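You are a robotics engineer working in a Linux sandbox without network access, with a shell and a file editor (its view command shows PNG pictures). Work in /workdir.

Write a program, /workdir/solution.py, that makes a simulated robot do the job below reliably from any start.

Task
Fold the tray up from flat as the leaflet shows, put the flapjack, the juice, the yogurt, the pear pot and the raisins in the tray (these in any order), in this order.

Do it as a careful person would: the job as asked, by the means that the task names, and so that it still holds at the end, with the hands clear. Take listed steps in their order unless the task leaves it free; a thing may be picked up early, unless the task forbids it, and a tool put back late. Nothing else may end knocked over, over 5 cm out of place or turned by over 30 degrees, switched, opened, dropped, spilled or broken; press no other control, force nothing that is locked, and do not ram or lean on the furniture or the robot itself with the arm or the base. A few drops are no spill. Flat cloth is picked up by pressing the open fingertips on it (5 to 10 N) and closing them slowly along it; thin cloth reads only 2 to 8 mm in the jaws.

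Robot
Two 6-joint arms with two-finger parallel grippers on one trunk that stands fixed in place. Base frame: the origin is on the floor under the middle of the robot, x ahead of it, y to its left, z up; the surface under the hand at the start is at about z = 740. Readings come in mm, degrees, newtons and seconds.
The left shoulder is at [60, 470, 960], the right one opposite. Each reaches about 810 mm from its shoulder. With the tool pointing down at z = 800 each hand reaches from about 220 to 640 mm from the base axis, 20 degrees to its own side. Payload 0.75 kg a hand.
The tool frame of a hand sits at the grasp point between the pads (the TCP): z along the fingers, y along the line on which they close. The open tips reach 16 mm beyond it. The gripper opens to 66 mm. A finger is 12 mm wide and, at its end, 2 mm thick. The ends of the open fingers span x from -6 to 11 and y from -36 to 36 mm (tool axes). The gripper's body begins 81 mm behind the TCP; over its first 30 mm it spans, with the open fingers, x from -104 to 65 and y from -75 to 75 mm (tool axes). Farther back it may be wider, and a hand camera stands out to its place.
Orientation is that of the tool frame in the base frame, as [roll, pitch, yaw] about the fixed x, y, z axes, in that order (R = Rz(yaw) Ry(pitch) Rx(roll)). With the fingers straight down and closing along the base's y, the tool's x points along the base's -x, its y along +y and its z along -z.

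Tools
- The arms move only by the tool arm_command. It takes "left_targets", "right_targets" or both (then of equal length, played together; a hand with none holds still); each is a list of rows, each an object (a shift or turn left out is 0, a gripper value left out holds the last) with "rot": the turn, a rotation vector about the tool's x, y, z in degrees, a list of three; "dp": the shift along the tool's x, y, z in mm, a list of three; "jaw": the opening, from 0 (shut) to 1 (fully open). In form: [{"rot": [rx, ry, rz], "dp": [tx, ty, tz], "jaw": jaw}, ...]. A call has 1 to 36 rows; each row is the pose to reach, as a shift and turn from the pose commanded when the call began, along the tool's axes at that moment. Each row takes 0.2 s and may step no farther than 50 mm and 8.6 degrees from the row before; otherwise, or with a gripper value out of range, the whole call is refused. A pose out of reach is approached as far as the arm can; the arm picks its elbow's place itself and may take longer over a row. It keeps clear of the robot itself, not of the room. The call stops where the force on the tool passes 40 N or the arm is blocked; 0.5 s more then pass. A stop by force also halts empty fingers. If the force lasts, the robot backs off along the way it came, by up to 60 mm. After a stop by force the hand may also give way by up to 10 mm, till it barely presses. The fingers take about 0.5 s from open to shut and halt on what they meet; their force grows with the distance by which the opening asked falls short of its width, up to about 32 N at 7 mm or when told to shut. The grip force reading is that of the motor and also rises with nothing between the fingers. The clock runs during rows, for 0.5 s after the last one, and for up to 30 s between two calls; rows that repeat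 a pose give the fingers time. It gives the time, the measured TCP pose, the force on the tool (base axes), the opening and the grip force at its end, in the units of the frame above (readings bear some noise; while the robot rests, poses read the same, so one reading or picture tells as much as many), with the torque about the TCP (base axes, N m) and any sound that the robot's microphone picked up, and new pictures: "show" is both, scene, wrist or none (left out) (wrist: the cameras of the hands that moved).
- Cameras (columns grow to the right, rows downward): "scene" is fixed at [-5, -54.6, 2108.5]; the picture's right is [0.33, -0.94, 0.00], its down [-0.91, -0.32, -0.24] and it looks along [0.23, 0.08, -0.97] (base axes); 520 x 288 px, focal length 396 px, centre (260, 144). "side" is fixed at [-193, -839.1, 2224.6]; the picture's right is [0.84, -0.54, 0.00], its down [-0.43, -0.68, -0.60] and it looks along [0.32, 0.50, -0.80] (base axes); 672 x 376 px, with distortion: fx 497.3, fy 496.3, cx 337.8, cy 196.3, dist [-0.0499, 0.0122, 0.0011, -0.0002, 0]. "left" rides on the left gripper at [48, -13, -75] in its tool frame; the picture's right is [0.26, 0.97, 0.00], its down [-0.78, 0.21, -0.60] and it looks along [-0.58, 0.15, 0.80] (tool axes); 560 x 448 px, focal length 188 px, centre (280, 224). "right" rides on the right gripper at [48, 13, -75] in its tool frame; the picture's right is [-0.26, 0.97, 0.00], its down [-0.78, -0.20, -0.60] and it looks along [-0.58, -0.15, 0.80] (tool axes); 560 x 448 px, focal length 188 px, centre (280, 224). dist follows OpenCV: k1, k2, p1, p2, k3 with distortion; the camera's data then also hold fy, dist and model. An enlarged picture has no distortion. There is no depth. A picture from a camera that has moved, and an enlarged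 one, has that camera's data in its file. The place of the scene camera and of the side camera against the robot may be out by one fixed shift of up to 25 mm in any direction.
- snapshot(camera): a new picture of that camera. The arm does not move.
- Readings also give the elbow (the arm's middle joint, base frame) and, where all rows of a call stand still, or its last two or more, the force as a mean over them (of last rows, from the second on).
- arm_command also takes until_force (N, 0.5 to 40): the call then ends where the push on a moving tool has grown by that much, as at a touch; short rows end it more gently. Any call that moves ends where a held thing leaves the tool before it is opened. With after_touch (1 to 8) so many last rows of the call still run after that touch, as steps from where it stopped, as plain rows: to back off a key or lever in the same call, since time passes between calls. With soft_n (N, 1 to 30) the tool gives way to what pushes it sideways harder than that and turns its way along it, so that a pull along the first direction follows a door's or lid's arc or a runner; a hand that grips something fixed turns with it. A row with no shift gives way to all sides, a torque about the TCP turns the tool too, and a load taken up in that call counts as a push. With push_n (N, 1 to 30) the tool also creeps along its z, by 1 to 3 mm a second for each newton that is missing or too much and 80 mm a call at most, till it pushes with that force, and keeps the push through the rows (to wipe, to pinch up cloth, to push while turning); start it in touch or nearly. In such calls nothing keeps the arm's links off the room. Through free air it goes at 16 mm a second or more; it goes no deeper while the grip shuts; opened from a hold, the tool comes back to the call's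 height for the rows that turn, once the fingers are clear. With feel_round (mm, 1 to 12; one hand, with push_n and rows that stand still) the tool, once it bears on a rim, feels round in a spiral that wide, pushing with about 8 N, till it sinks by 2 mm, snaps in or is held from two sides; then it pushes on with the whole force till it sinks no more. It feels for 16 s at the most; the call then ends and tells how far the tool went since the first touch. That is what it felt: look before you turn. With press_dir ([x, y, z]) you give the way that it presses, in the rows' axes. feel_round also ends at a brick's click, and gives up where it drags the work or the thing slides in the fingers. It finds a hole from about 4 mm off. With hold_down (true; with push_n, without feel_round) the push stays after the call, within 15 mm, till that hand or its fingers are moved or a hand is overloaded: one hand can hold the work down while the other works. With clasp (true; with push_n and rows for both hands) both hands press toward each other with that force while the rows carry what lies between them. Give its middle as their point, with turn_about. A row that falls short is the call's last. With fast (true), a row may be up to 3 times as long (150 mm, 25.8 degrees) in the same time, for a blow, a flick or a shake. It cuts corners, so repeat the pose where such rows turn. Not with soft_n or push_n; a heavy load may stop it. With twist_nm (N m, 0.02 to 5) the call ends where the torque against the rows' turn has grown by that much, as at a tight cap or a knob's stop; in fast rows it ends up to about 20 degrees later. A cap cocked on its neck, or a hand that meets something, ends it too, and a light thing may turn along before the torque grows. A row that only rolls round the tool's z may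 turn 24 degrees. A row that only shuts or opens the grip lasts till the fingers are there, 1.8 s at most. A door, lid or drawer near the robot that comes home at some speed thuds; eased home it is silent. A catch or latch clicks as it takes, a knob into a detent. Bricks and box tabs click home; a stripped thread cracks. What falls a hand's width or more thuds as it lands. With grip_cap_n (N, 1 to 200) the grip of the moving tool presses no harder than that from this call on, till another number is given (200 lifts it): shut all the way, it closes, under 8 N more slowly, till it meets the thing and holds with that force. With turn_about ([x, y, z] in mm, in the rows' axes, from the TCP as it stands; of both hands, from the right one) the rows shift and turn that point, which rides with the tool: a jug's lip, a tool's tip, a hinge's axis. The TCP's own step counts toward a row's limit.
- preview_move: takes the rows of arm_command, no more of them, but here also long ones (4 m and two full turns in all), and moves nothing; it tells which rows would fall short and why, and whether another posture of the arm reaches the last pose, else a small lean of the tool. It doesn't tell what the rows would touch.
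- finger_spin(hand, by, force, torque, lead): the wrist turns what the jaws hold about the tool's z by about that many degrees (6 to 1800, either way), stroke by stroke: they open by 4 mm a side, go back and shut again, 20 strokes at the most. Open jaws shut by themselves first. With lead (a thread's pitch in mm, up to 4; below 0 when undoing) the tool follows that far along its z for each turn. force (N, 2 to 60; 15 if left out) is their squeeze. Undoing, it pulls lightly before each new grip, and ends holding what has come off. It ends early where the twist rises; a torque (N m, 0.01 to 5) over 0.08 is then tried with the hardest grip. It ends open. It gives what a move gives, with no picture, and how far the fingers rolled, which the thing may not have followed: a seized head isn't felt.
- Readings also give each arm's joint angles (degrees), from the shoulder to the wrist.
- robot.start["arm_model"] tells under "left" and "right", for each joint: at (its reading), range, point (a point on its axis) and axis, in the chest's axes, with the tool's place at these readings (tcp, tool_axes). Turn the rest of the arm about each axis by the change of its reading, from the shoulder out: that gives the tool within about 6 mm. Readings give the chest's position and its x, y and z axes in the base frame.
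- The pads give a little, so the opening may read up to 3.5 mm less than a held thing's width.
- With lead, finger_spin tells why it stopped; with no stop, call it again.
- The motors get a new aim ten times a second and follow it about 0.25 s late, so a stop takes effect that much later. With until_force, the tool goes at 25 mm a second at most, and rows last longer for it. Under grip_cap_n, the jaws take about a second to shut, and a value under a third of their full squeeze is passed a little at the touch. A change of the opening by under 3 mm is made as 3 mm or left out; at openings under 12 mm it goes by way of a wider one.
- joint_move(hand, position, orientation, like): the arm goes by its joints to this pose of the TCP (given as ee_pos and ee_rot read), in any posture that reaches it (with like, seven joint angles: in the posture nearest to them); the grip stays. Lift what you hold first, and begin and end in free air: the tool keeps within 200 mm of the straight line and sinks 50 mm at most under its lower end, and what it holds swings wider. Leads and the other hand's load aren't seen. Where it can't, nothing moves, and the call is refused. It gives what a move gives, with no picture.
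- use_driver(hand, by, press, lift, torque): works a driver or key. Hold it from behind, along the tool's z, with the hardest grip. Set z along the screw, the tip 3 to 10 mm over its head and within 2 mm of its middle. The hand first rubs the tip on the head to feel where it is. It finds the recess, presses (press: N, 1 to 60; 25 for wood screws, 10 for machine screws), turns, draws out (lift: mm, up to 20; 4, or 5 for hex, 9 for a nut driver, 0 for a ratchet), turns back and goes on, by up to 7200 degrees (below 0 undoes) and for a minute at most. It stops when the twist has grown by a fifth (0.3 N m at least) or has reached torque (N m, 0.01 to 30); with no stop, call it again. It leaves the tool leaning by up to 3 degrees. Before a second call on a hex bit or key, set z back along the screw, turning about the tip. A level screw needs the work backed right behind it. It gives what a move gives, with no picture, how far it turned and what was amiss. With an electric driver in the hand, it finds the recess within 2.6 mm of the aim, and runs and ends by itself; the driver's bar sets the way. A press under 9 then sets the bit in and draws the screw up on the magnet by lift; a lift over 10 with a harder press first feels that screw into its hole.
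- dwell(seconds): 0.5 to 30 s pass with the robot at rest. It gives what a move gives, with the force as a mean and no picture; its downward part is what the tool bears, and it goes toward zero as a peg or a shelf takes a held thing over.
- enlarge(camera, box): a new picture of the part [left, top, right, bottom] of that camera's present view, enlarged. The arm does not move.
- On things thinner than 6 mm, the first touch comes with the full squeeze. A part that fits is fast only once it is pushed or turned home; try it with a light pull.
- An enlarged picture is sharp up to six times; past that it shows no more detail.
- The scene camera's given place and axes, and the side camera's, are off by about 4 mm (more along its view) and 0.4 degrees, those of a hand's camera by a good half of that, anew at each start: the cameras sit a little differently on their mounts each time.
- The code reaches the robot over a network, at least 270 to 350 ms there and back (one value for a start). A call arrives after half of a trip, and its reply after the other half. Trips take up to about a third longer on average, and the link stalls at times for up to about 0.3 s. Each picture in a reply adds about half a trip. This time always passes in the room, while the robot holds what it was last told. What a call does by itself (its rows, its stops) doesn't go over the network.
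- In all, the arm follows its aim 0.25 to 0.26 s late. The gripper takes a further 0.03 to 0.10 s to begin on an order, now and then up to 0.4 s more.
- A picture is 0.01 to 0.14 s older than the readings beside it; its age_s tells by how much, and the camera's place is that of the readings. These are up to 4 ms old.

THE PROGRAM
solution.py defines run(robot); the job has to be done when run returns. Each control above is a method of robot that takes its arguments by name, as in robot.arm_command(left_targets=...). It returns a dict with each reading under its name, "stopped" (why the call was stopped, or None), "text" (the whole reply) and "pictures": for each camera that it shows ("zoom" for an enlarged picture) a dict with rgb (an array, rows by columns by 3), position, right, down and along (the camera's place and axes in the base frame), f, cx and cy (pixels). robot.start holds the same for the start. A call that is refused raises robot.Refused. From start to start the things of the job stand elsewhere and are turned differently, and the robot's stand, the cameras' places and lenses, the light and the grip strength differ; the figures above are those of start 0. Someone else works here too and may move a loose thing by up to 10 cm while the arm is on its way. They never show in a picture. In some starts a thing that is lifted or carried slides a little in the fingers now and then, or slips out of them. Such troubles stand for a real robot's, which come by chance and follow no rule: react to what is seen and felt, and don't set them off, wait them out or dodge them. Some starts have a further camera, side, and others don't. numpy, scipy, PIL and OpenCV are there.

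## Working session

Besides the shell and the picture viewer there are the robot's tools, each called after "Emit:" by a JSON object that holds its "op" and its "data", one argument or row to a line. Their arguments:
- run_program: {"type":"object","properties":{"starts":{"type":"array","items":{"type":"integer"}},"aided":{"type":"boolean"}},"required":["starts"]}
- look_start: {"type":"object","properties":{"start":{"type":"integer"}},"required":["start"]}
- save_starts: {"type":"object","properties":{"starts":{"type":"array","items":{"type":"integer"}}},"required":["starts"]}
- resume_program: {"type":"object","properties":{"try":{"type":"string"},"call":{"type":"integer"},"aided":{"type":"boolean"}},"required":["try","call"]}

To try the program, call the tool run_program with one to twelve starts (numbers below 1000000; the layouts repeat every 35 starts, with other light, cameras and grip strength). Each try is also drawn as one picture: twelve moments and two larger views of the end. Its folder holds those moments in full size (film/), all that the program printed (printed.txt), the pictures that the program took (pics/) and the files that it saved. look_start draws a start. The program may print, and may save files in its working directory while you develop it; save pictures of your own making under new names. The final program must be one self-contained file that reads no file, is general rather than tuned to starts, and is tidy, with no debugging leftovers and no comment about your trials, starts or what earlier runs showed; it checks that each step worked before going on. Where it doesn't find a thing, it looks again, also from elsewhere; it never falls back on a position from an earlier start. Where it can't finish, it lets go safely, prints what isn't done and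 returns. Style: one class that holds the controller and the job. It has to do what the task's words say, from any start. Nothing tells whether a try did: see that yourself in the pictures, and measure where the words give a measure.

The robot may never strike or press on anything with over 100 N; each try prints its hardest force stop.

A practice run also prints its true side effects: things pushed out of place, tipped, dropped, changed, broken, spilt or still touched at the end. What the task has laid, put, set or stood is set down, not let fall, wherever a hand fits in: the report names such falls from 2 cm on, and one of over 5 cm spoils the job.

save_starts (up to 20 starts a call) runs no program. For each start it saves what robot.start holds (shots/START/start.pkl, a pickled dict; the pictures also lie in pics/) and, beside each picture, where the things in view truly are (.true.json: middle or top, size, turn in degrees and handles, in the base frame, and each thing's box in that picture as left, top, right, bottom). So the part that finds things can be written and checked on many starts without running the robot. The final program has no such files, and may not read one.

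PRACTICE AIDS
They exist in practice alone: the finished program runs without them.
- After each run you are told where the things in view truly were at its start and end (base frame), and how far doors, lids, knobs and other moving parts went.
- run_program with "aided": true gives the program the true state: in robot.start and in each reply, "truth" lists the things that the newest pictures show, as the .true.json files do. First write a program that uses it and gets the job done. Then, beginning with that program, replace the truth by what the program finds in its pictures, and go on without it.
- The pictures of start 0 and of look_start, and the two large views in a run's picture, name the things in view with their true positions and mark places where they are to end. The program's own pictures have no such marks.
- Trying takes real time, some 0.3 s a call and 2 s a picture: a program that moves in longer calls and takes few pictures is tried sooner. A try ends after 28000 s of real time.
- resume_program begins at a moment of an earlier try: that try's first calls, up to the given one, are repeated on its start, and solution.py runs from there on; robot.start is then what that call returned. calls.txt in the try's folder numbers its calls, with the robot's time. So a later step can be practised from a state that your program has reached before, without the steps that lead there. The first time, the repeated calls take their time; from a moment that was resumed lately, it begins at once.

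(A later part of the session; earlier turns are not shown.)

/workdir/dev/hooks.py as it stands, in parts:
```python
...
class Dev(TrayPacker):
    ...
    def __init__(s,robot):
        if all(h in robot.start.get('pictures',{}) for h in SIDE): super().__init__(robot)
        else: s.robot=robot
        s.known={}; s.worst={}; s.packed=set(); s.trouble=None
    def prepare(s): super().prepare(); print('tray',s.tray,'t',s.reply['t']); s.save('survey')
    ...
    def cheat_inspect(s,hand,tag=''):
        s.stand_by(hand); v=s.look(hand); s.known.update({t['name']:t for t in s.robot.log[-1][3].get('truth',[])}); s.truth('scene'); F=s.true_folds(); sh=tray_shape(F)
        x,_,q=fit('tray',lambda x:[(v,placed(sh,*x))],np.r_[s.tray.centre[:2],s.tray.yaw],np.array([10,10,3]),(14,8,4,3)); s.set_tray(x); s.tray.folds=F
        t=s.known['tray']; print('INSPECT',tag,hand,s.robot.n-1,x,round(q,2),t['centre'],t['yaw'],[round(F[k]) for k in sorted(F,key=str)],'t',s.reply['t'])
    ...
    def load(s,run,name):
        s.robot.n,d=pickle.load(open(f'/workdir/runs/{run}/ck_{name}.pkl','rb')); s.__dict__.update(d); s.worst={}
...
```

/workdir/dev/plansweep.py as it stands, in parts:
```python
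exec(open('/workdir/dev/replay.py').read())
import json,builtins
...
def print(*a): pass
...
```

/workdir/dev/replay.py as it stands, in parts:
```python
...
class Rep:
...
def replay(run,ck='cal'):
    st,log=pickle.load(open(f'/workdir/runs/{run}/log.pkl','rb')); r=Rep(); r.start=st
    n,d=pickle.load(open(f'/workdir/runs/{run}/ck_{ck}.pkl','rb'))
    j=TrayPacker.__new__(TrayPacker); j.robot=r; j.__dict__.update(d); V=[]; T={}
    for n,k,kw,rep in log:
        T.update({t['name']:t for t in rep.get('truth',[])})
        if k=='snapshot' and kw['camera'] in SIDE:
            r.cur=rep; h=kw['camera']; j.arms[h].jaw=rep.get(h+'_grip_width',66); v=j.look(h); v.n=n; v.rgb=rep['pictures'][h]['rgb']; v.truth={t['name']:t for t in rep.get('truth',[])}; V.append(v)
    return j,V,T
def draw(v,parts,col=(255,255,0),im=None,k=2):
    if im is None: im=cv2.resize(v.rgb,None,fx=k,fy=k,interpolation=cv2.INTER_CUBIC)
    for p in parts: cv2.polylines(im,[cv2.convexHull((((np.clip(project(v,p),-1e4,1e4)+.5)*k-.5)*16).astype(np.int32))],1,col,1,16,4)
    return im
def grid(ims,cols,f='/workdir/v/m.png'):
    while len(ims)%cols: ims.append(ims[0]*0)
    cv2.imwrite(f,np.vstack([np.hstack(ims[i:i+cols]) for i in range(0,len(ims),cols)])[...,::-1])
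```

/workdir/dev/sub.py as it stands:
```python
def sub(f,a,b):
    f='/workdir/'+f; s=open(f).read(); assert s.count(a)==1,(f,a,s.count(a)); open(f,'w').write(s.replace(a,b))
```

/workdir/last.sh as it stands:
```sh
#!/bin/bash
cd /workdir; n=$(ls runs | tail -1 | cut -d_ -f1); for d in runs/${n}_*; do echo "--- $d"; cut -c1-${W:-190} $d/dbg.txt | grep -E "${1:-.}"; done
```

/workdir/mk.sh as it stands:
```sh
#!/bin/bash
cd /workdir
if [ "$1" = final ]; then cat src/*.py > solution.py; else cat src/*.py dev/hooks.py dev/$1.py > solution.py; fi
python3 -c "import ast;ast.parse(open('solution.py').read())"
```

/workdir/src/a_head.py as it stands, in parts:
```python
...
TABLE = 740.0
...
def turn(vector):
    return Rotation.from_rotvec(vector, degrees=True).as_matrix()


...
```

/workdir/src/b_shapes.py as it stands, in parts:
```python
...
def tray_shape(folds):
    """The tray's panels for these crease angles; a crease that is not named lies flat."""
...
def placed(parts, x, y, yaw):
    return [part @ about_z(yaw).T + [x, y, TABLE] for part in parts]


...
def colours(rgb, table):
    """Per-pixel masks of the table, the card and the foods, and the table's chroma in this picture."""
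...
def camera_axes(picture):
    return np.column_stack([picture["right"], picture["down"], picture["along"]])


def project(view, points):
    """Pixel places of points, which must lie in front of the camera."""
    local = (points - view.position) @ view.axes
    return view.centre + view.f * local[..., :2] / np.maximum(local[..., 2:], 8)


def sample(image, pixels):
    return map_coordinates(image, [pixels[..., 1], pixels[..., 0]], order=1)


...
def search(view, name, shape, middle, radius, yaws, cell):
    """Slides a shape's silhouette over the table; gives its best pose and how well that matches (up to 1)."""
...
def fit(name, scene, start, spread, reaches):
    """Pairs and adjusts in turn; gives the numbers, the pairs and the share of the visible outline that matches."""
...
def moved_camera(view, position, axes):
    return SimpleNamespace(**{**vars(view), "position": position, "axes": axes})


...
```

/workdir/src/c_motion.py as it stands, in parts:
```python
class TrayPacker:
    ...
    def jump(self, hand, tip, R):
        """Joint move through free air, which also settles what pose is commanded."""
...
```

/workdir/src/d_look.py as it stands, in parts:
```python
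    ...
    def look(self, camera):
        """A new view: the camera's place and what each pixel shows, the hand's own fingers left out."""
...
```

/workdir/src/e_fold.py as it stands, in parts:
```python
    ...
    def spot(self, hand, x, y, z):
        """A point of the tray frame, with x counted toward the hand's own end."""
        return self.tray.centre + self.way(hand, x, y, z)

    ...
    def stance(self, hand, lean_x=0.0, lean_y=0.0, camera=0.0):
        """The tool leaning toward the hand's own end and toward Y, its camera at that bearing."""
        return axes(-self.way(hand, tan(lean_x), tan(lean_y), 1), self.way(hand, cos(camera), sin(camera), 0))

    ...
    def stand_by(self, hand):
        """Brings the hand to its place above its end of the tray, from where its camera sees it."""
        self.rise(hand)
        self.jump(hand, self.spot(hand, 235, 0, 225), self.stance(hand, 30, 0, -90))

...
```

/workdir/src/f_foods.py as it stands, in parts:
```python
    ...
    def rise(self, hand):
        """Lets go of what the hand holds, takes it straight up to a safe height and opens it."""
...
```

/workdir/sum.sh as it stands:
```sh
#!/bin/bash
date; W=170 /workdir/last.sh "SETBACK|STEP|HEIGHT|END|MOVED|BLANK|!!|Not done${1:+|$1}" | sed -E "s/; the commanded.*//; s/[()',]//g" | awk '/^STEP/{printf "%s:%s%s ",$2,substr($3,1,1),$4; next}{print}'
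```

```bash
cd /workdir && python3 - <<'E'
exec(open('/workdir/dev/sub.py').read())
sub('dev/hooks.py','''        s.stand_by(hand); v=s.look(hand); s.known''','''        s.rise(hand); W=[]
        for lean in(-28,25): s.jump(hand,s.spot(hand,250,3.2*lean,190),s.stance(hand,35,lean)); W.append(s.look(hand)); s.known.update({t['name']:t for t in s.robot.log[-1][3].get('truth',[])})
        s.stand_by(hand); W.append(s.look(hand)); s.known''')
sub('dev/hooks.py','''lambda x:[(v,placed(sh,*x))],np''','''lambda x:[(v,placed(sh,*x)) for v in W],np''')
sub('dev/hooks.py','''s.packed=set(); s.trouble=None''','''s.packed=set(); s.trouble=None; s.tried=Counter()''')
E
./mk.sh all
```

```text
(no output)
```

Emit:
{"op": "run_program", "data": {
  "starts": [30,32,13],
  "aided": true
}}

```text
start 30: the program ran to its end; ended at 171 s after 109 calls; force stops 0; side effects: none; picture: runs/055_start30/film.png
truly, at the start (base frame, mm): tray middle [378.0, -102.0, 741.0], turned -129.0 degrees; flapjack middle [543.0, -347.0, 751.0], turned -123.0 degrees; tray inside top [381.0, -105.0, 743.0], turned -129.0 degrees; juice middle [311.0, 243.0, 792.0], turned 73.0 degrees; yogurt middle [369.0, -400.0, 783.0], turned 2.0 degrees; pear pot middle [284.0, -362.0, 764.0], turned 47.0 degrees; raisins middle [397.0, 166.0, 776.0], turned -141.0 degrees; tray left front ear middle [391.0, 74.0, 741.0], turned to 0.0 degrees (shut 90.0, open 0.0); tray front wall middle [299.0, -37.0, 741.0], turned to 0.0 degrees (shut 90.0, open 0.0); tray left outer wall middle [467.0, 6.0, 741.0], turned to 0.0 degrees (shut 90.0, open 0.0); tray left wall top middle [486.0, 29.0, 741.0], turned to 0.0 degrees (shut 90.0, open 0.0); tray left inner wall middle [505.0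, 52.0, 741.0], turned to 0.0 degrees (shut 90.0, open 0.0); tray left back ear middle [549.0, -55.0, 741.0], turned to 0.0 degrees (shut 90.0, open 0.0); tray right back ear middle [365.0, -278.0, 741.0], turned to 0.0 degrees (shut 90.0, open 0.0); tray back wall middle [458.0, -168.0, 741.0], turned to 0.0 degrees (shut 90.0, open 0.0); tray right front ear middle [208.0, -149.0, 741.0], turned to 0.0 degrees (shut 90.0, open 0.0)
truly, at the end (base frame, mm): tray middle [378.0, -102.0, 741.0], turned -129.0 degrees; flapjack middle [543.0, -347.0, 751.0], turned -123.0 degrees; tray inside top [381.0, -105.0, 743.0], turned -129.0 degrees; juice middle [311.0, 243.0, 792.0], turned 73.0 degrees; yogurt middle [369.0, -400.0, 783.0], turned 2.0 degrees; pear pot middle [284.0, -362.0, 764.0], turned 47.0 degrees; raisins middle [397.0, 166.0, 776.0], turned -141.0 degrees; tray right back ear middle [365.0, -278.0, 741.0], turned to 0.0 degrees (shut 90.0, open 0.0); tray right inner wall middle [252.0, -256.0, 741.0], turned to 0.0 degrees (shut 90.0, open 0.0); tray right wall top middle [271.0, -234.0, 741.0], turned to 0.0 degrees (shut 90.0, open 0.0); tray right outer wall middle [289.0, -210.0, 741.0], turned to 0.0 degrees (shut 90.0, open 0.0); tray back wall middle [458.0, -168.0, 741.0], turned to 0.0 degrees (shut 90.0, open 0.0); tray right front ear middle [208.0, -149.0, 741.0], turned to 0.0 degrees (shut 90.0, open 0.0); tray left front ear middle [391.0, 74.0, 741.0], turned to 0.0 degrees (shut 90.0, open 0.0)
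truly, parts that move: tray left front ear turns from 90 (shut) to 0 (open) degrees: 0 at the start, 0 to 0 on the way, 0 at the end; tray front wall turns from 90 (shut) to 0 (open) degrees: 0 at the start, 0 to 0 on the way, 0 at the end; tray left outer wall turns from 90 (shut) to 0 (open) degrees: 0 at the start, 0 to 0 on the way, 0 at the end; tray left wall top turns from 90 (shut) to 0 (open) degrees: 0 at the start, 0 to 0 on the way, 0 at the end; tray left inner wall turns from 90 (shut) to 0 (open) degrees: 0 at the start, 0 to 0 on the way, 0 at the end; tray left back ear turns from 90 (shut) to 0 (open) degrees: 0 at the start, 0 to 0 on the way, 0 at the end; tray right back ear turns from 90 (shut) to 0 (open) degrees: 0 at the start, 0 to 0 on the way, 0 at the end; tray back wall turns from 90 (shut) to 0 (open) degrees: 0 at the start, 0 to 0 on the way, 0 at the end

start 32: the program ran to its end; ended at 167 s after 111 calls; force stops 0; side effects: none; picture: runs/055_start32/film.png
truly, at the start (base frame, mm): tray middle [285.0, -130.0, 741.0], turned -73.0 degrees; flapjack middle [539.0, -403.0, 751.0], turned 31.0 degrees; tray inside top [288.0, -129.0, 743.0], turned -73.0 degrees; juice middle [392.0, 244.0, 792.0], turned 32.0 degrees; yogurt middle [213.0, -368.0, 783.0], turned -95.0 degrees; pear pot middle [288.0, -408.0, 764.0], turned 90.0 degrees; raisins middle [526.0, 3.0, 776.0], turned -126.0 degrees; tray right inner wall middle [342.0, -320.0, 741.0], turned to 0.0 degrees (shut 90.0, open 0.0); tray right wall top middle [334.0, -292.0, 741.0], turned to 0.0 degrees (shut 90.0, open 0.0); tray right outer wall middle [325.0, -264.0, 741.0], turned to 0.0 degrees (shut 90.0, open 0.0); tray right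 back ear middle [424.0, -238.0, 741.0], turned to 0.0 degrees (shut 90.0, open 0.0); tray right front ear middle [229.0, -297.0, 741.0], turned to 0.0 degrees (shut 90.0, open 0.0); disposables pack middle [764.0, 440.0, 810.0], turned -100.0 degrees; tray back wall middle [383.0, -100.0, 741.0], turned to 0.0 degrees (shut 90.0, open 0.0); tray front wall middle [186.0, -159.0, 741.0], turned to 0.0 degrees (shut 90.0, open 0.0)
truly, at the end (base frame, mm): tray middle [285.0, -130.0, 741.0], turned -73.0 degrees; flapjack middle [539.0, -403.0, 751.0], turned 31.0 degrees; tray inside top [288.0, -129.0, 743.0], turned -73.0 degrees; juice middle [392.0, 244.0, 792.0], turned 32.0 degrees; yogurt middle [213.0, -368.0, 783.0], turned -95.0 degrees; pear pot middle [288.0, -408.0, 764.0], turned 90.0 degrees; raisins middle [526.0, 3.0, 776.0], turned -126.0 degrees; tray right inner wall middle [342.0, -320.0, 741.0], turned to 0.0 degrees (shut 90.0, open 0.0); tray right wall top middle [334.0, -292.0, 741.0], turned to 0.0 degrees (shut 90.0, open 0.0); tray right outer wall middle [325.0, -264.0, 741.0], turned to 0.0 degrees (shut 90.0, open 0.0); tray right front ear middle [229.0, -297.0, 741.0], turned to 0.0 degrees (shut 90.0, open 0.0); tray right back ear middle [424.0, -238.0, 741.0], turned to 0.0 degrees (shut 90.0, open 0.0); tray front wall middle [186.0, -159.0, 741.0], turned to 0.0 degrees (shut 90.0, open 0.0); tray back wall middle [383.0, -100.0, 741.0], turned to 0.0 degrees (shut 90.0, open 0.0)
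truly, parts that move: tray right inner wall turns from 90 (shut) to 0 (open) degrees: 0 at the start, 0 to 0 on the way, 0 at the end; tray right wall top turns from 90 (shut) to 0 (open) degrees: 0 at the start, 0 to 0 on the way, 0 at the end; tray right outer wall turns from 90 (shut) to 0 (open) degrees: 0 at the start, 0 to 0 on the way, 0 at the end; tray right back ear turns from 90 (shut) to 0 (open) degrees: 0 at the start, 0 to 0 on the way, 0 at the end; tray right front ear turns from 90 (shut) to 0 (open) degrees: 0 at the start, 0 to 0 on the way, 0 at the end; tray back wall turns from 90 (shut) to 0 (open) degrees: 0 at the start, 0 to 0 on the way, 0 at the end; tray front wall turns from 90 (shut) to 0 (open) degrees: 0 at the start, 0 to 0 on the way, 0 at the end; tray left outer wall turns from 90 (shut) to 0 (open) degrees: 0 at the start, 0 to 0 on the way, 0 at the end

start 13: the program ran to its end; ended at 1977 s after 1119 calls; force stops 1, the hardest at 43 N; side effects: none; picture: runs/055_start13/film.png
truly, at the start (base frame, mm): tray middle [483.0, -32.0, 741.0], turned -88.0 degrees; flapjack middle [406.0, -369.0, 751.0], turned 130.0 degrees; tray inside top [487.0, -32.0, 743.0], turned -88.0 degrees; juice middle [372.0, 257.0, 792.0], turned 19.0 degrees; yogurt middle [612.0, -283.0, 783.0], turned -141.0 degrees; pear pot middle [333.0, -54.0, 764.0], turned 161.0 degrees; raisins middle [631.0, 182.0, 776.0], turned 12.0 degrees; tray left front ear middle [375.0, 108.0, 741.0], turned to 0.0 degrees (shut 90.0, open 0.0); tray front wall middle [380.0, -36.0, 741.0], turned to 0.0 degrees (shut 90.0, open 0.0); tray left outer wall middle [477.0, 108.0, 741.0], turned to 0.0 degrees (shut 90.0, open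 0.0); tray left wall top middle [476.0, 138.0, 741.0], turned to 0.0 degrees (shut 90.0, open 0.0); tray right front ear middle [387.0, -180.0, 741.0], turned to 0.0 degrees (shut 90.0, open 0.0); tray left inner wall middle [475.0, 167.0, 741.0], turned to 0.0 degrees (shut 90.0, open 0.0); tray right wall top middle [490.0, -202.0, 741.0], turned to 0.0 degrees (shut 90.0, open 0.0); tray right outer wall middle [488.0, -172.0, 741.0], turned to 0.0 degrees (shut 90.0, open 0.0); tray right inner wall middle [491.0, -231.0, 741.0], turned to 0.0 degrees (shut 90.0, open 0.0)
truly, at the end (base frame, mm): tray middle [424.0, -12.0, 741.0], turned -84.0 degrees; flapjack middle [421.0, -11.0, 754.0], turned -173.0 degrees; tray inside top [428.0, -11.0, 743.0], turned -84.0 degrees; juice middle [387.0, 38.0, 795.0], turned 6.0 degrees; yogurt middle [400.0, -70.0, 786.0], turned -142.0 degrees; pear pot middle [467.0, -58.0, 767.0], turned 148.0 degrees; raisins middle [450.0, 44.0, 779.0], turned 6.0 degrees; tray right wall top middle [436.0, -121.0, 794.0], turned to 90.5 degrees (shut 90.0, open 0.0); tray right front ear middle [394.0, -126.0, 767.0], turned to 89.6 degrees (shut 90.0, open 0.0); tray right outer wall middle [436.0, -125.0, 768.0], turned to 89.5 degrees (shut 90.0, open 0.0); tray left wall top middle [412.0, 98.0, 794.0], turned to 89.6 degrees (shut 90.0, open 0.0); tray right inner wall middle [436.0, -118.0, 768.0], turned to 88.7 degrees (shut 90.0, open 0.0); tray left outer wall middle [411.0, 101.0, 768.0], turned to 89.5 degrees (shut 90.0, open 0.0); tray left front ear middle [370.0, 93.0, 767.0], turned to 89.6 degrees (shut 90.0, open 0.0); tray right back ear middle [478.0, -117.0, 767.0], turned to 89.6 degrees (shut 90.0, open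 0.0); tray left inner wall middle [412.0, 94.0, 768.0], turned to 89.7 degrees (shut 90.0, open 0.0)
truly, parts that move: tray left front ear turns from 90 (shut) to 0 (open) degrees: 0 at the start, -25.8 to 145.7 on the way, 89.6 at the end; tray front wall turns from 90 (shut) to 0 (open) degrees: 0 at the start, 0 to 152 on the way, 89.4 at the end; tray left outer wall turns from 90 (shut) to 0 (open) degrees: 0 at the start, 0 to 90.5 on the way, 89.5 at the end; tray left wall top turns from 90 (shut) to 0 (open) degrees: 0 at the start, 0 to 98.6 on the way, 89.6 at the end; tray right front ear turns from 90 (shut) to 0 (open) degrees: 0 at the start, -49.6 to 145.1 on the way, 89.6 at the end; tray left inner wall turns from 90 (shut) to 0 (open) degrees: 0 at the start, 0 to 109.4 on the way, 89.7 at the end; tray right wall top turns from 90 (shut) to 0 (open) degrees: 0 at the start, 0 to 99.3 on the way, 90.5 at the end; tray right outer wall turns from 90 (shut) to 0 (open) degrees: 0 at the start, 0 to 90.3 on the way, 89.5 at the end
```

```bash
cd /workdir && ./sum.sh; cat > dev/c1.py <<'E'
exec(open('/workdir/dev/replay.py').read())
run=sys.argv[1]
st,log=pickle.load(open(f'/workdir/runs/{run}/log.pkl','rb')); r=Rep(); r.start=st; j=TrayPacker(r); blank=tray_shape({}); ims=[]
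for n,k,kw,rep in log[:17]:
    r.cur=rep; c=kw['camera']; v=j.look(c); v.rgb=rep['pictures'][c]['rgb']
    if c=='scene':
        pose,score=search(v,'tray',blank,np.array([400.,-50]),330,range(-180,0,4),6); print('scene',pose,score); continue
    seen,sc=search(v,"tray",blank,pose[:2],130,pose[2]+np.arange(-21,22,3),5); parts=placed(blank,*seen)
    x,pairs,q=fit("tray",lambda x:[(moved_camera(v,v.position+x[:3],turn(x[3:])@v.axes),parts)],np.zeros(6),np.repeat([20,4],3),(22,14,8,4,3))
    print(n,c,seen,round(sc,2),x,round(q,2),len(pairs[0].share),j.chroma[c].round(2).tolist())
    w=moved_camera(v,v.position+x[:3],turn(x[3:])@v.axes); ims.append(draw(w,parts,k=1)[:300,30:530]); ims.append(np.uint8(255*np.dstack([v.masks['tray'],v.masks['table'],0*v.open]))[:300,30:530])
grid(ims[:24],4)
E
python3 dev/c1.py 055_start32; python3 dev/c1.py 055_start30
```

```text
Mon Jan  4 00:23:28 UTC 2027
--- runs/055_start13
BLANK right meant [398.  -45.  -87.5] seen [396.1 -47.5] -90.5 [393.0 -49.0 741.0] -91.0 t 220.1
lift_ear:r1 start_wall:r1 raise_wall:r1 lift_ear:r-1 start_wall:r-1 raise_wall:r-1 fold_ear:r1 fold_ear:r-1    !! 265 stopped in row 13 right hand: the force on the tool passed its limit at 43 N the readings are from after the stop
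SETBACK a move ended early: stopped in row 13 right hand: the force on the tool passed its limit at 43 N the readings are from after the stop
fold_ear:r-1 fold_ear:l1 fold_ear:l-1 lift_flap:l raise_end:l lock_end:l    !! 379 stopped in row 21 left hand: the held thing left the tool
SETBACK a move ended early: stopped in row 21 left hand: the held thing left the tool
lock_end:l    !! 408 heard: click click
HEIGHT 53.11943857738993 2
lift_flap:r raise_end:r lock_end:r    !! 489 heard: click click
HEIGHT 53.07600818986782 2
MOVED flapjack [ 399.9 -480.9  751. ] [ 384.9 -550.8  751. ]
SETBACK the juice does not stand where it was put
SETBACK the juice is not in sight
SETBACK the juice is not in sight
SETBACK the juice is not in sight
SETBACK the juice is not in sight
SETBACK the juice is not in sight
SETBACK the juice is not in sight
SETBACK the juice is not in sight
SETBACK the juice is not in sight
Not done: putting the juice in the tray. The last trouble: the juice is not in sight.
END {flapjack yogurt raisins pear pot} the juice is not in sight 1976.4
--- runs/055_start30
SETBACK the hands views of the flat tray do not agree
Not done: folding the tray up putting the flapjack in the tray putting the pear pot in the tray putting the raisins in the tray putting the yogurt in the tray puttin
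END set the hands views of the flat tray do not agree 170.4
--- runs/055_start32
SETBACK the hands views of the flat tray do not agree
Not done: folding the tray up putting the flapjack in the tray putting the pear pot in the tray putting the raisins in the tray putting the yogurt in the tray puttin
END set the hands views of the flat tray do not agree 167.3
scene [ 280. -122.  -76.] 0.7346662282943726
7 right [ 270. -112.  -79.] 0.51 [-17.4  20.6   0.1  -2.3  -2.8   0.4] 0.75 144 [-0.03999999910593033, -0.17000000178813934]
9 right [310. -72. -82.] 0.55 [  1.3  13.6 -21.6   1.   -2.7   0.7] 0.32 66 [-0.05000000074505806, -0.18000000715255737]
11 right [ 275. -112.  -79.] 0.48 [-18.   11.2   3.1  -1.7  -3.1  -1.3] 0.58 90 [-0.03999999910593033, -0.17000000178813934]
13 right [ 290. -102.  -79.] 0.56 [-18.4  17.6  -7.5  -0.5  -2.8  -0.3] 0.62 129 [-0.03999999910593033, -0.17000000178813934]
15 right [ 265. -122.  -79.] 0.56 [-13.3  17.1  -2.1  -1.6  -1.7  -0.4] 0.61 105 [-0.03999999910593033, -0.17000000178813934]
17 right [ 275. -122.  -79.] 0.53 [-12.1  17.5  -4.2  -2.3  -2.6   0.9] 0.75 146 [-0.03999999910593033, -0.18000000715255737]
19 right [ 265. -117.  -76.] 0.45 [-22.4   9.7  -1.5  -0.9  -2.6   2. ] 0.45 69 [-0.03999999910593033, -0.18000000715255737]
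21 right [295. -62. -82.] 0.43 [-24.2   7.  -17.4   1.6  -4.4  -0.1] 0.32 55 [-0.03999999910593033, -0.17000000178813934]
24 left [ 330. -212.  -73.] 0.52 [ 44.2 -84.1  -7.8   2.5  -0.   -4. ] 0.68 119 [-0.05999999865889549, -0.14000000059604645]
26 left [ 305. -227.  -85.] 0.51 [ -36.7   69.  -111.9  -13.1   -7.9   -2.7] 0.22 50 [-0.05999999865889549, -0.14000000059604645]
28 left [ 295. -202.  -82.] 0.48 [   6.5   80.2 -142.7  -21.5   -1.1   -1.9] 0.12 43 [-0.07000000029802322, -0.14000000059604645]
30 left [ 325. -207.  -67.] 0.47 [ 14.7 -76.1  -8.    3.9  -0.6   3.3] 0.6 100 [-0.07999999821186066, -0.15000000596046448]
32 left [ 300. -197.  -73.] 0.54 [ 10.6 -59.1  -5.5   3.9  -0.8  -1. ] 0.7 112 [-0.07000000029802322, -0.14000000059604645]
34 left [ 280. -157.  -70.] 0.44 [ -2.6 -28.3  -7.8   3.9  -1.3   2.2] 0.58 132 [-0.07999999821186066, -0.15000000596046448]
36 left [ 310. -192.  -76.] 0.43 [ 20.4 -36.3 -21.   -0.4  -2.1  -5.7] 0.29 57 [-0.07000000029802322, -0.14000000059604645]
38 left [ 260. -157.  -97.] 0.42 [  30.6 -113.5  -11.1    1.2    1.3  -25.5] 0.42 54 [-0.05999999865889549, -0.12999999523162842]
scene [ 382. -110. -128.] 0.8775776624679565
5 right [ 387.  -90. -128.] 0.55 [13.   8.2 -3.2 -0.7  2.4 -0.5] 0.81 166 [-0.09000000357627869, -0.17000000178813934]
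7 right [ 397.  -70. -128.] 0.69 [26.  26.2 -4.6 -0.7  2.6 -1.1] 0.88 179 [-0.10000000149011612, -0.18000000715255737]
9 right [ 387.  -80. -131.] 0.54 [11.8 15.6 -0.8 -1.3  2.  -3.1] 0.74 140 [-0.10000000149011612, -0.17000000178813934]
11 right [ 382. -140. -128.] 0.64 [ 16.1 -38.2   4.6   2.8   2.3   0.5] 0.74 134 [-0.09000000357627869, -0.18000000715255737]
13 right [ 402.  -70. -128.] 0.56 [29.8 25.3 -0.3 -1.1  2.8 -1.4] 0.95 165 [-0.09000000357627869, -0.1899999976158142]
15 right [ 407. -105. -128.] 0.66 [36.3 -4.9  3.1  1.   3.2  1. ] 0.74 141 [-0.09000000357627869, -0.17000000178813934]
17 right [ 387.  -95. -128.] 0.57 [19.6 -0.7 -5.6 -0.3  3.  -0.9] 0.73 120 [-0.09000000357627869, -0.1899999976158142]
19 right [ 392.  -85. -128.] 0.58 [14.3  3.3 -7.5 -1.1  1.4 -0.8] 0.9 131 [-0.09000000357627869, -0.18000000715255737]
22 left [ 337.   10. -113.] 0.06 [-2.5  7.2  0.9  3.4  3.9 13.5] 0.07 18 [0.019999999552965164, -0.07999999821186066]
24 left [ 427.  -45. -134.] 0.28 [ 6.4  6.1 -2.5 -1.2 -0.5 -0.7] 0.06 10 [-0.019999999552965164, 0.009999999776482582]
26 left [ 287.   20. -149.] 0.06 [ 0.2  0.1 -0.2  0.2  0.   0.2] 0.0 2 [-0.07000000029802322, 0.11999999731779099]
28 left [ 402. -100. -131.] 0.43 [ 4.8  6.4 10.7  0.7  0.3  2.5] 0.07 12 [-0.05000000074505806, 0.029999999329447746]
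30 left [ 277.   20. -149.] 0.03 [ 21.2 -14.8 -13.   -1.2  -0.3 -11. ] 0.1 19 [0.019999999552965164, -0.07999999821186066]
32 left [ 392. -120. -146.] 0.18 [0. 0. 0. 0. 0. 0.] 0.0 0 [-0.03999999910593033, 0.05000000074505806]
34 left [ 397. -115. -134.] 0.16 [36.1 -1.1 -2.5  0.7  5.3 -0.9] 0.22 41 [-0.03999999910593033, 0.05999999865889549]
36 left [ 417.  -45. -131.] 0.11 [11.3 42.8 13.5 -1.8  0.2  2.2] 0.09 16 [-0.019999999552965164, 0.029999999329447746]
```

View /workdir/v/m.png

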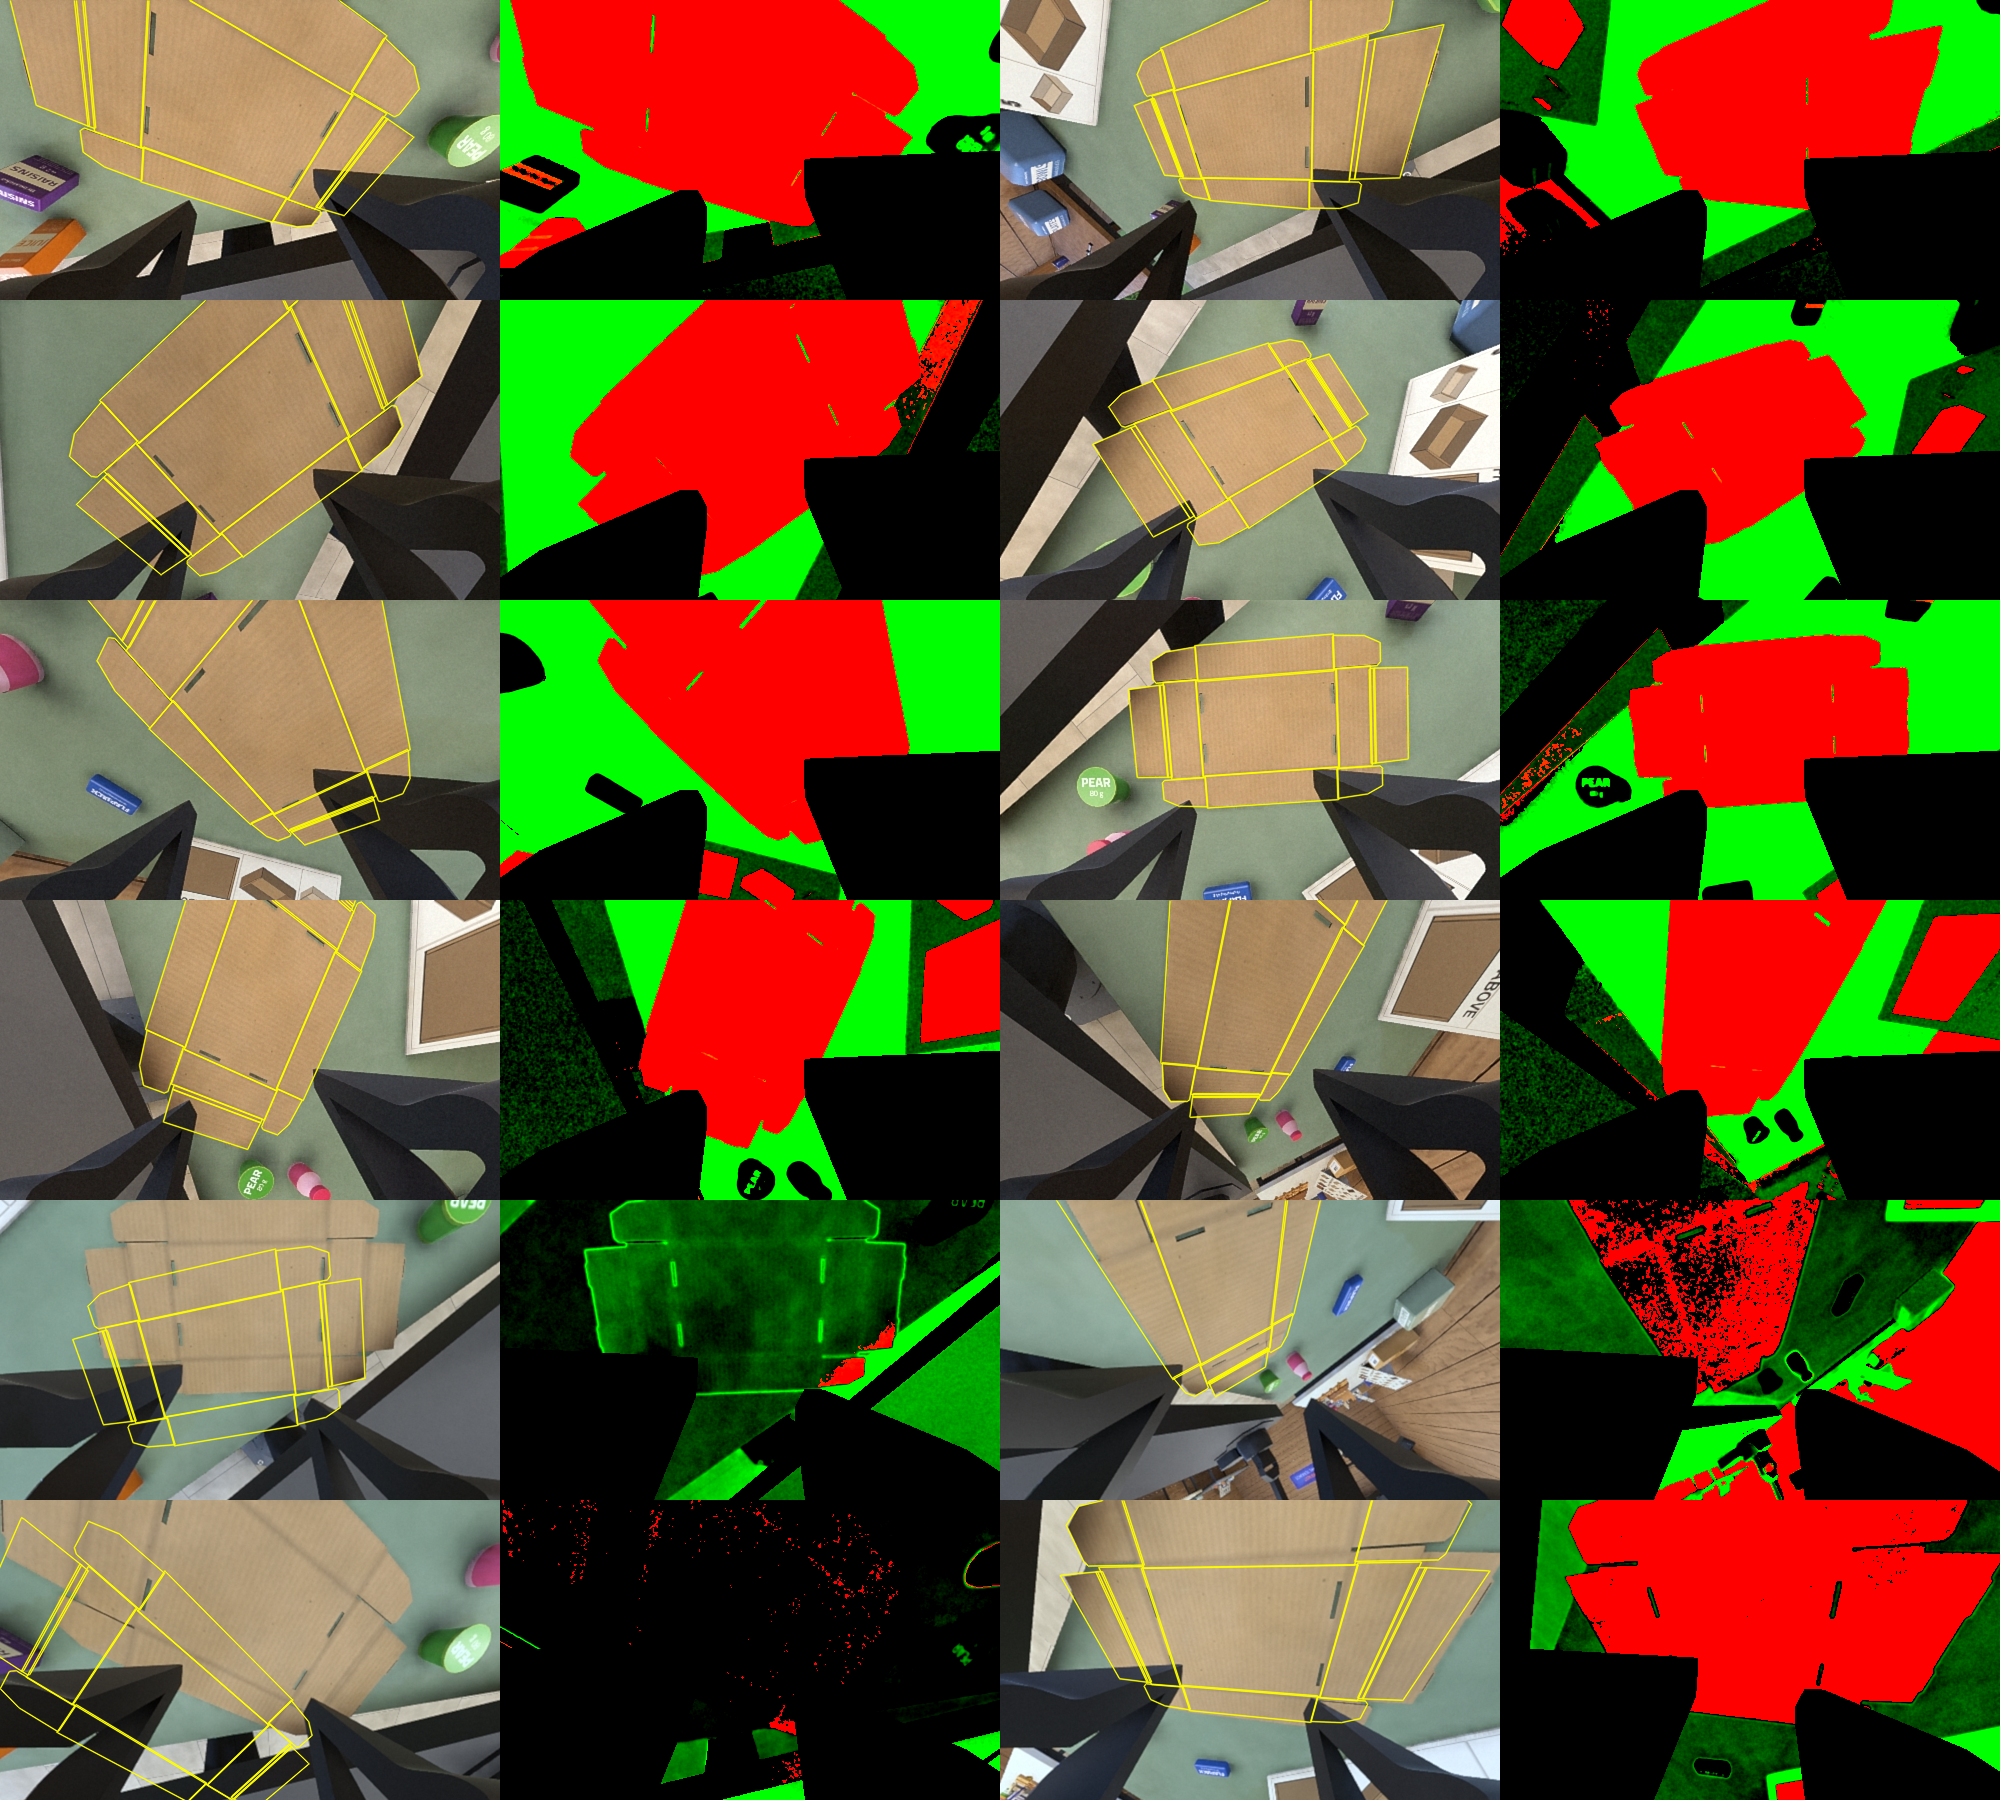

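```bash
cd /workdir && sed -i 's/grid(ims\[:24\],4)/grid(ims[2:4]+ims[14:],4)/' dev/c1.py && python3 dev/c1.py 055_start32 >/dev/null
```

```text
(no output)
```

View /workdir/v/m.png

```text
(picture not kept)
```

```bash
cd /workdir && cat > /tmp/cc.py <<'E'
exec(open('/workdir/dev/replay.py').read())
def tc(p):
    v=SimpleNamespace(position=np.array(p['position']),axes=camera_axes(p),f=p['f'],centre=np.array([p['cx'],p['cy']])-.5)
    log=np.log(cv2.GaussianBlur(p['rgb'].astype(np.float32),(0,0),.6)+6)
    uv=project(v,np.array([[x,y,TABLE] for x in range(210,600,10) for y in range(-550,550,10)]))
    S=np.c_[tuple(sample(log[...,i],uv) for i in range(3))]; S=S[S.mean(1)>4.3]; c=S[:,::2]-S[:,1:2]
    t=np.median(c[c[:,0]<np.percentile(c[:,0],30)],0); _,t2=colours(p['rgb'],t); k=c[:,0]>t[0]+.15; g=np.linalg.norm(c-t2,axis=1)<.06
    return np.r_[t,t2,np.median(c[k],0)-t2,np.median(S[g].mean(1)),np.median(S[k].mean(1)),g.mean()]
np.set_printoptions(precision=2)
st,log=pickle.load(open('runs/055_start30/log.pkl','rb'))
for n,k,kw,rep in log[:17]: print(kw['camera'],tc(rep['pictures'][kw['camera']]))
A=[]
for n in range(35):
    s=pickle.load(open(f'shots/{n}/start.pkl','rb'))
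    for c in('scene','left','right'): A.append(tc(s['pictures'][c]))
A=np.array(A)
for q in(0,5,50,95,100): print(q,np.nanpercentile(A,q,axis=0))
print(np.abs(A[:,:2]-A[:,2:4]).max(0))
E
python3 /tmp/cc.py 2>&1 | tail -30
```

```text
numpy/_core/fromnumeric.py:3860: RuntimeWarning: Mean of empty slice.
  return _methods._mean(a, axis=axis, dtype=dtype,
numpy/_core/_methods.py:136: RuntimeWarning: invalid value encountered in divide
  ret = um.true_divide(
numpy/_core/_methods.py:144: RuntimeWarning: invalid value encountered in divide
  ret = ret.dtype.type(ret / rcount)
scene [-0.12 -0.12 -0.11 -0.15  0.3  -0.13  5.13  5.21  0.64]
right [-0.1  -0.17 -0.09 -0.17  0.3  -0.15  4.99  5.04  0.35]
right [-0.11 -0.15 -0.1  -0.18  0.3  -0.14  4.97  5.04  0.46]
right [-0.11 -0.13 -0.1  -0.17  0.31 -0.15  4.91  4.91  0.37]
right [-0.1  -0.16 -0.09 -0.18  0.3  -0.13  5.    5.09  0.53]
right [-0.1  -0.19 -0.09 -0.19  0.3  -0.13  4.89  4.96  0.52]
right [-0.1  -0.16 -0.09 -0.17  0.3  -0.14  5.01  5.08  0.48]
right [-0.09 -0.19 -0.09 -0.19  0.3  -0.13  4.93  5.03  0.45]
right [-0.09 -0.19 -0.09 -0.18  0.3  -0.13  4.86  4.91  0.47]
left [-0.18 -0.09 -0.19 -0.08  0.31 -0.15  4.97  5.06  0.29]
left [-0.18 -0.08 -0.16 -0.08  0.29 -0.14  5.    5.07  0.54]
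left [-0.17 -0.09 -0.17 -0.09  0.29 -0.14  4.96  5.05  0.32]
left [-0.19 -0.09 -0.19 -0.08  0.31 -0.14  5.    5.07  0.41]
left [-0.19 -0.08 -0.19 -0.08  0.31 -0.15  5.    5.05  0.35]
left [-0.2  -0.05 -0.19 -0.07  0.31 -0.15  5.05  5.09  0.49]
left [-0.2  -0.05 -0.19 -0.07  0.31 -0.15  5.    5.03  0.38]
left [-0.17 -0.09 -0.16 -0.09  0.28 -0.13  5.    5.06  0.47]
0 [-0.2  -0.27 -0.19 -0.27  0.16 -0.17  4.49  4.6   0.26]
5 [-0.11 -0.26 -0.1  -0.26  0.24 -0.15  4.79  4.83  0.44]
50 [-0.05 -0.21 -0.04 -0.22  0.29 -0.13  4.96  5.    0.56]
95 [-0.01 -0.15  0.   -0.17  0.31 -0.07  5.14  5.19  0.82]
100 [ 0.04 -0.06  0.05 -0.08  0.33  0.07  5.22  5.28  1.  ]
[0.04 0.08]
```

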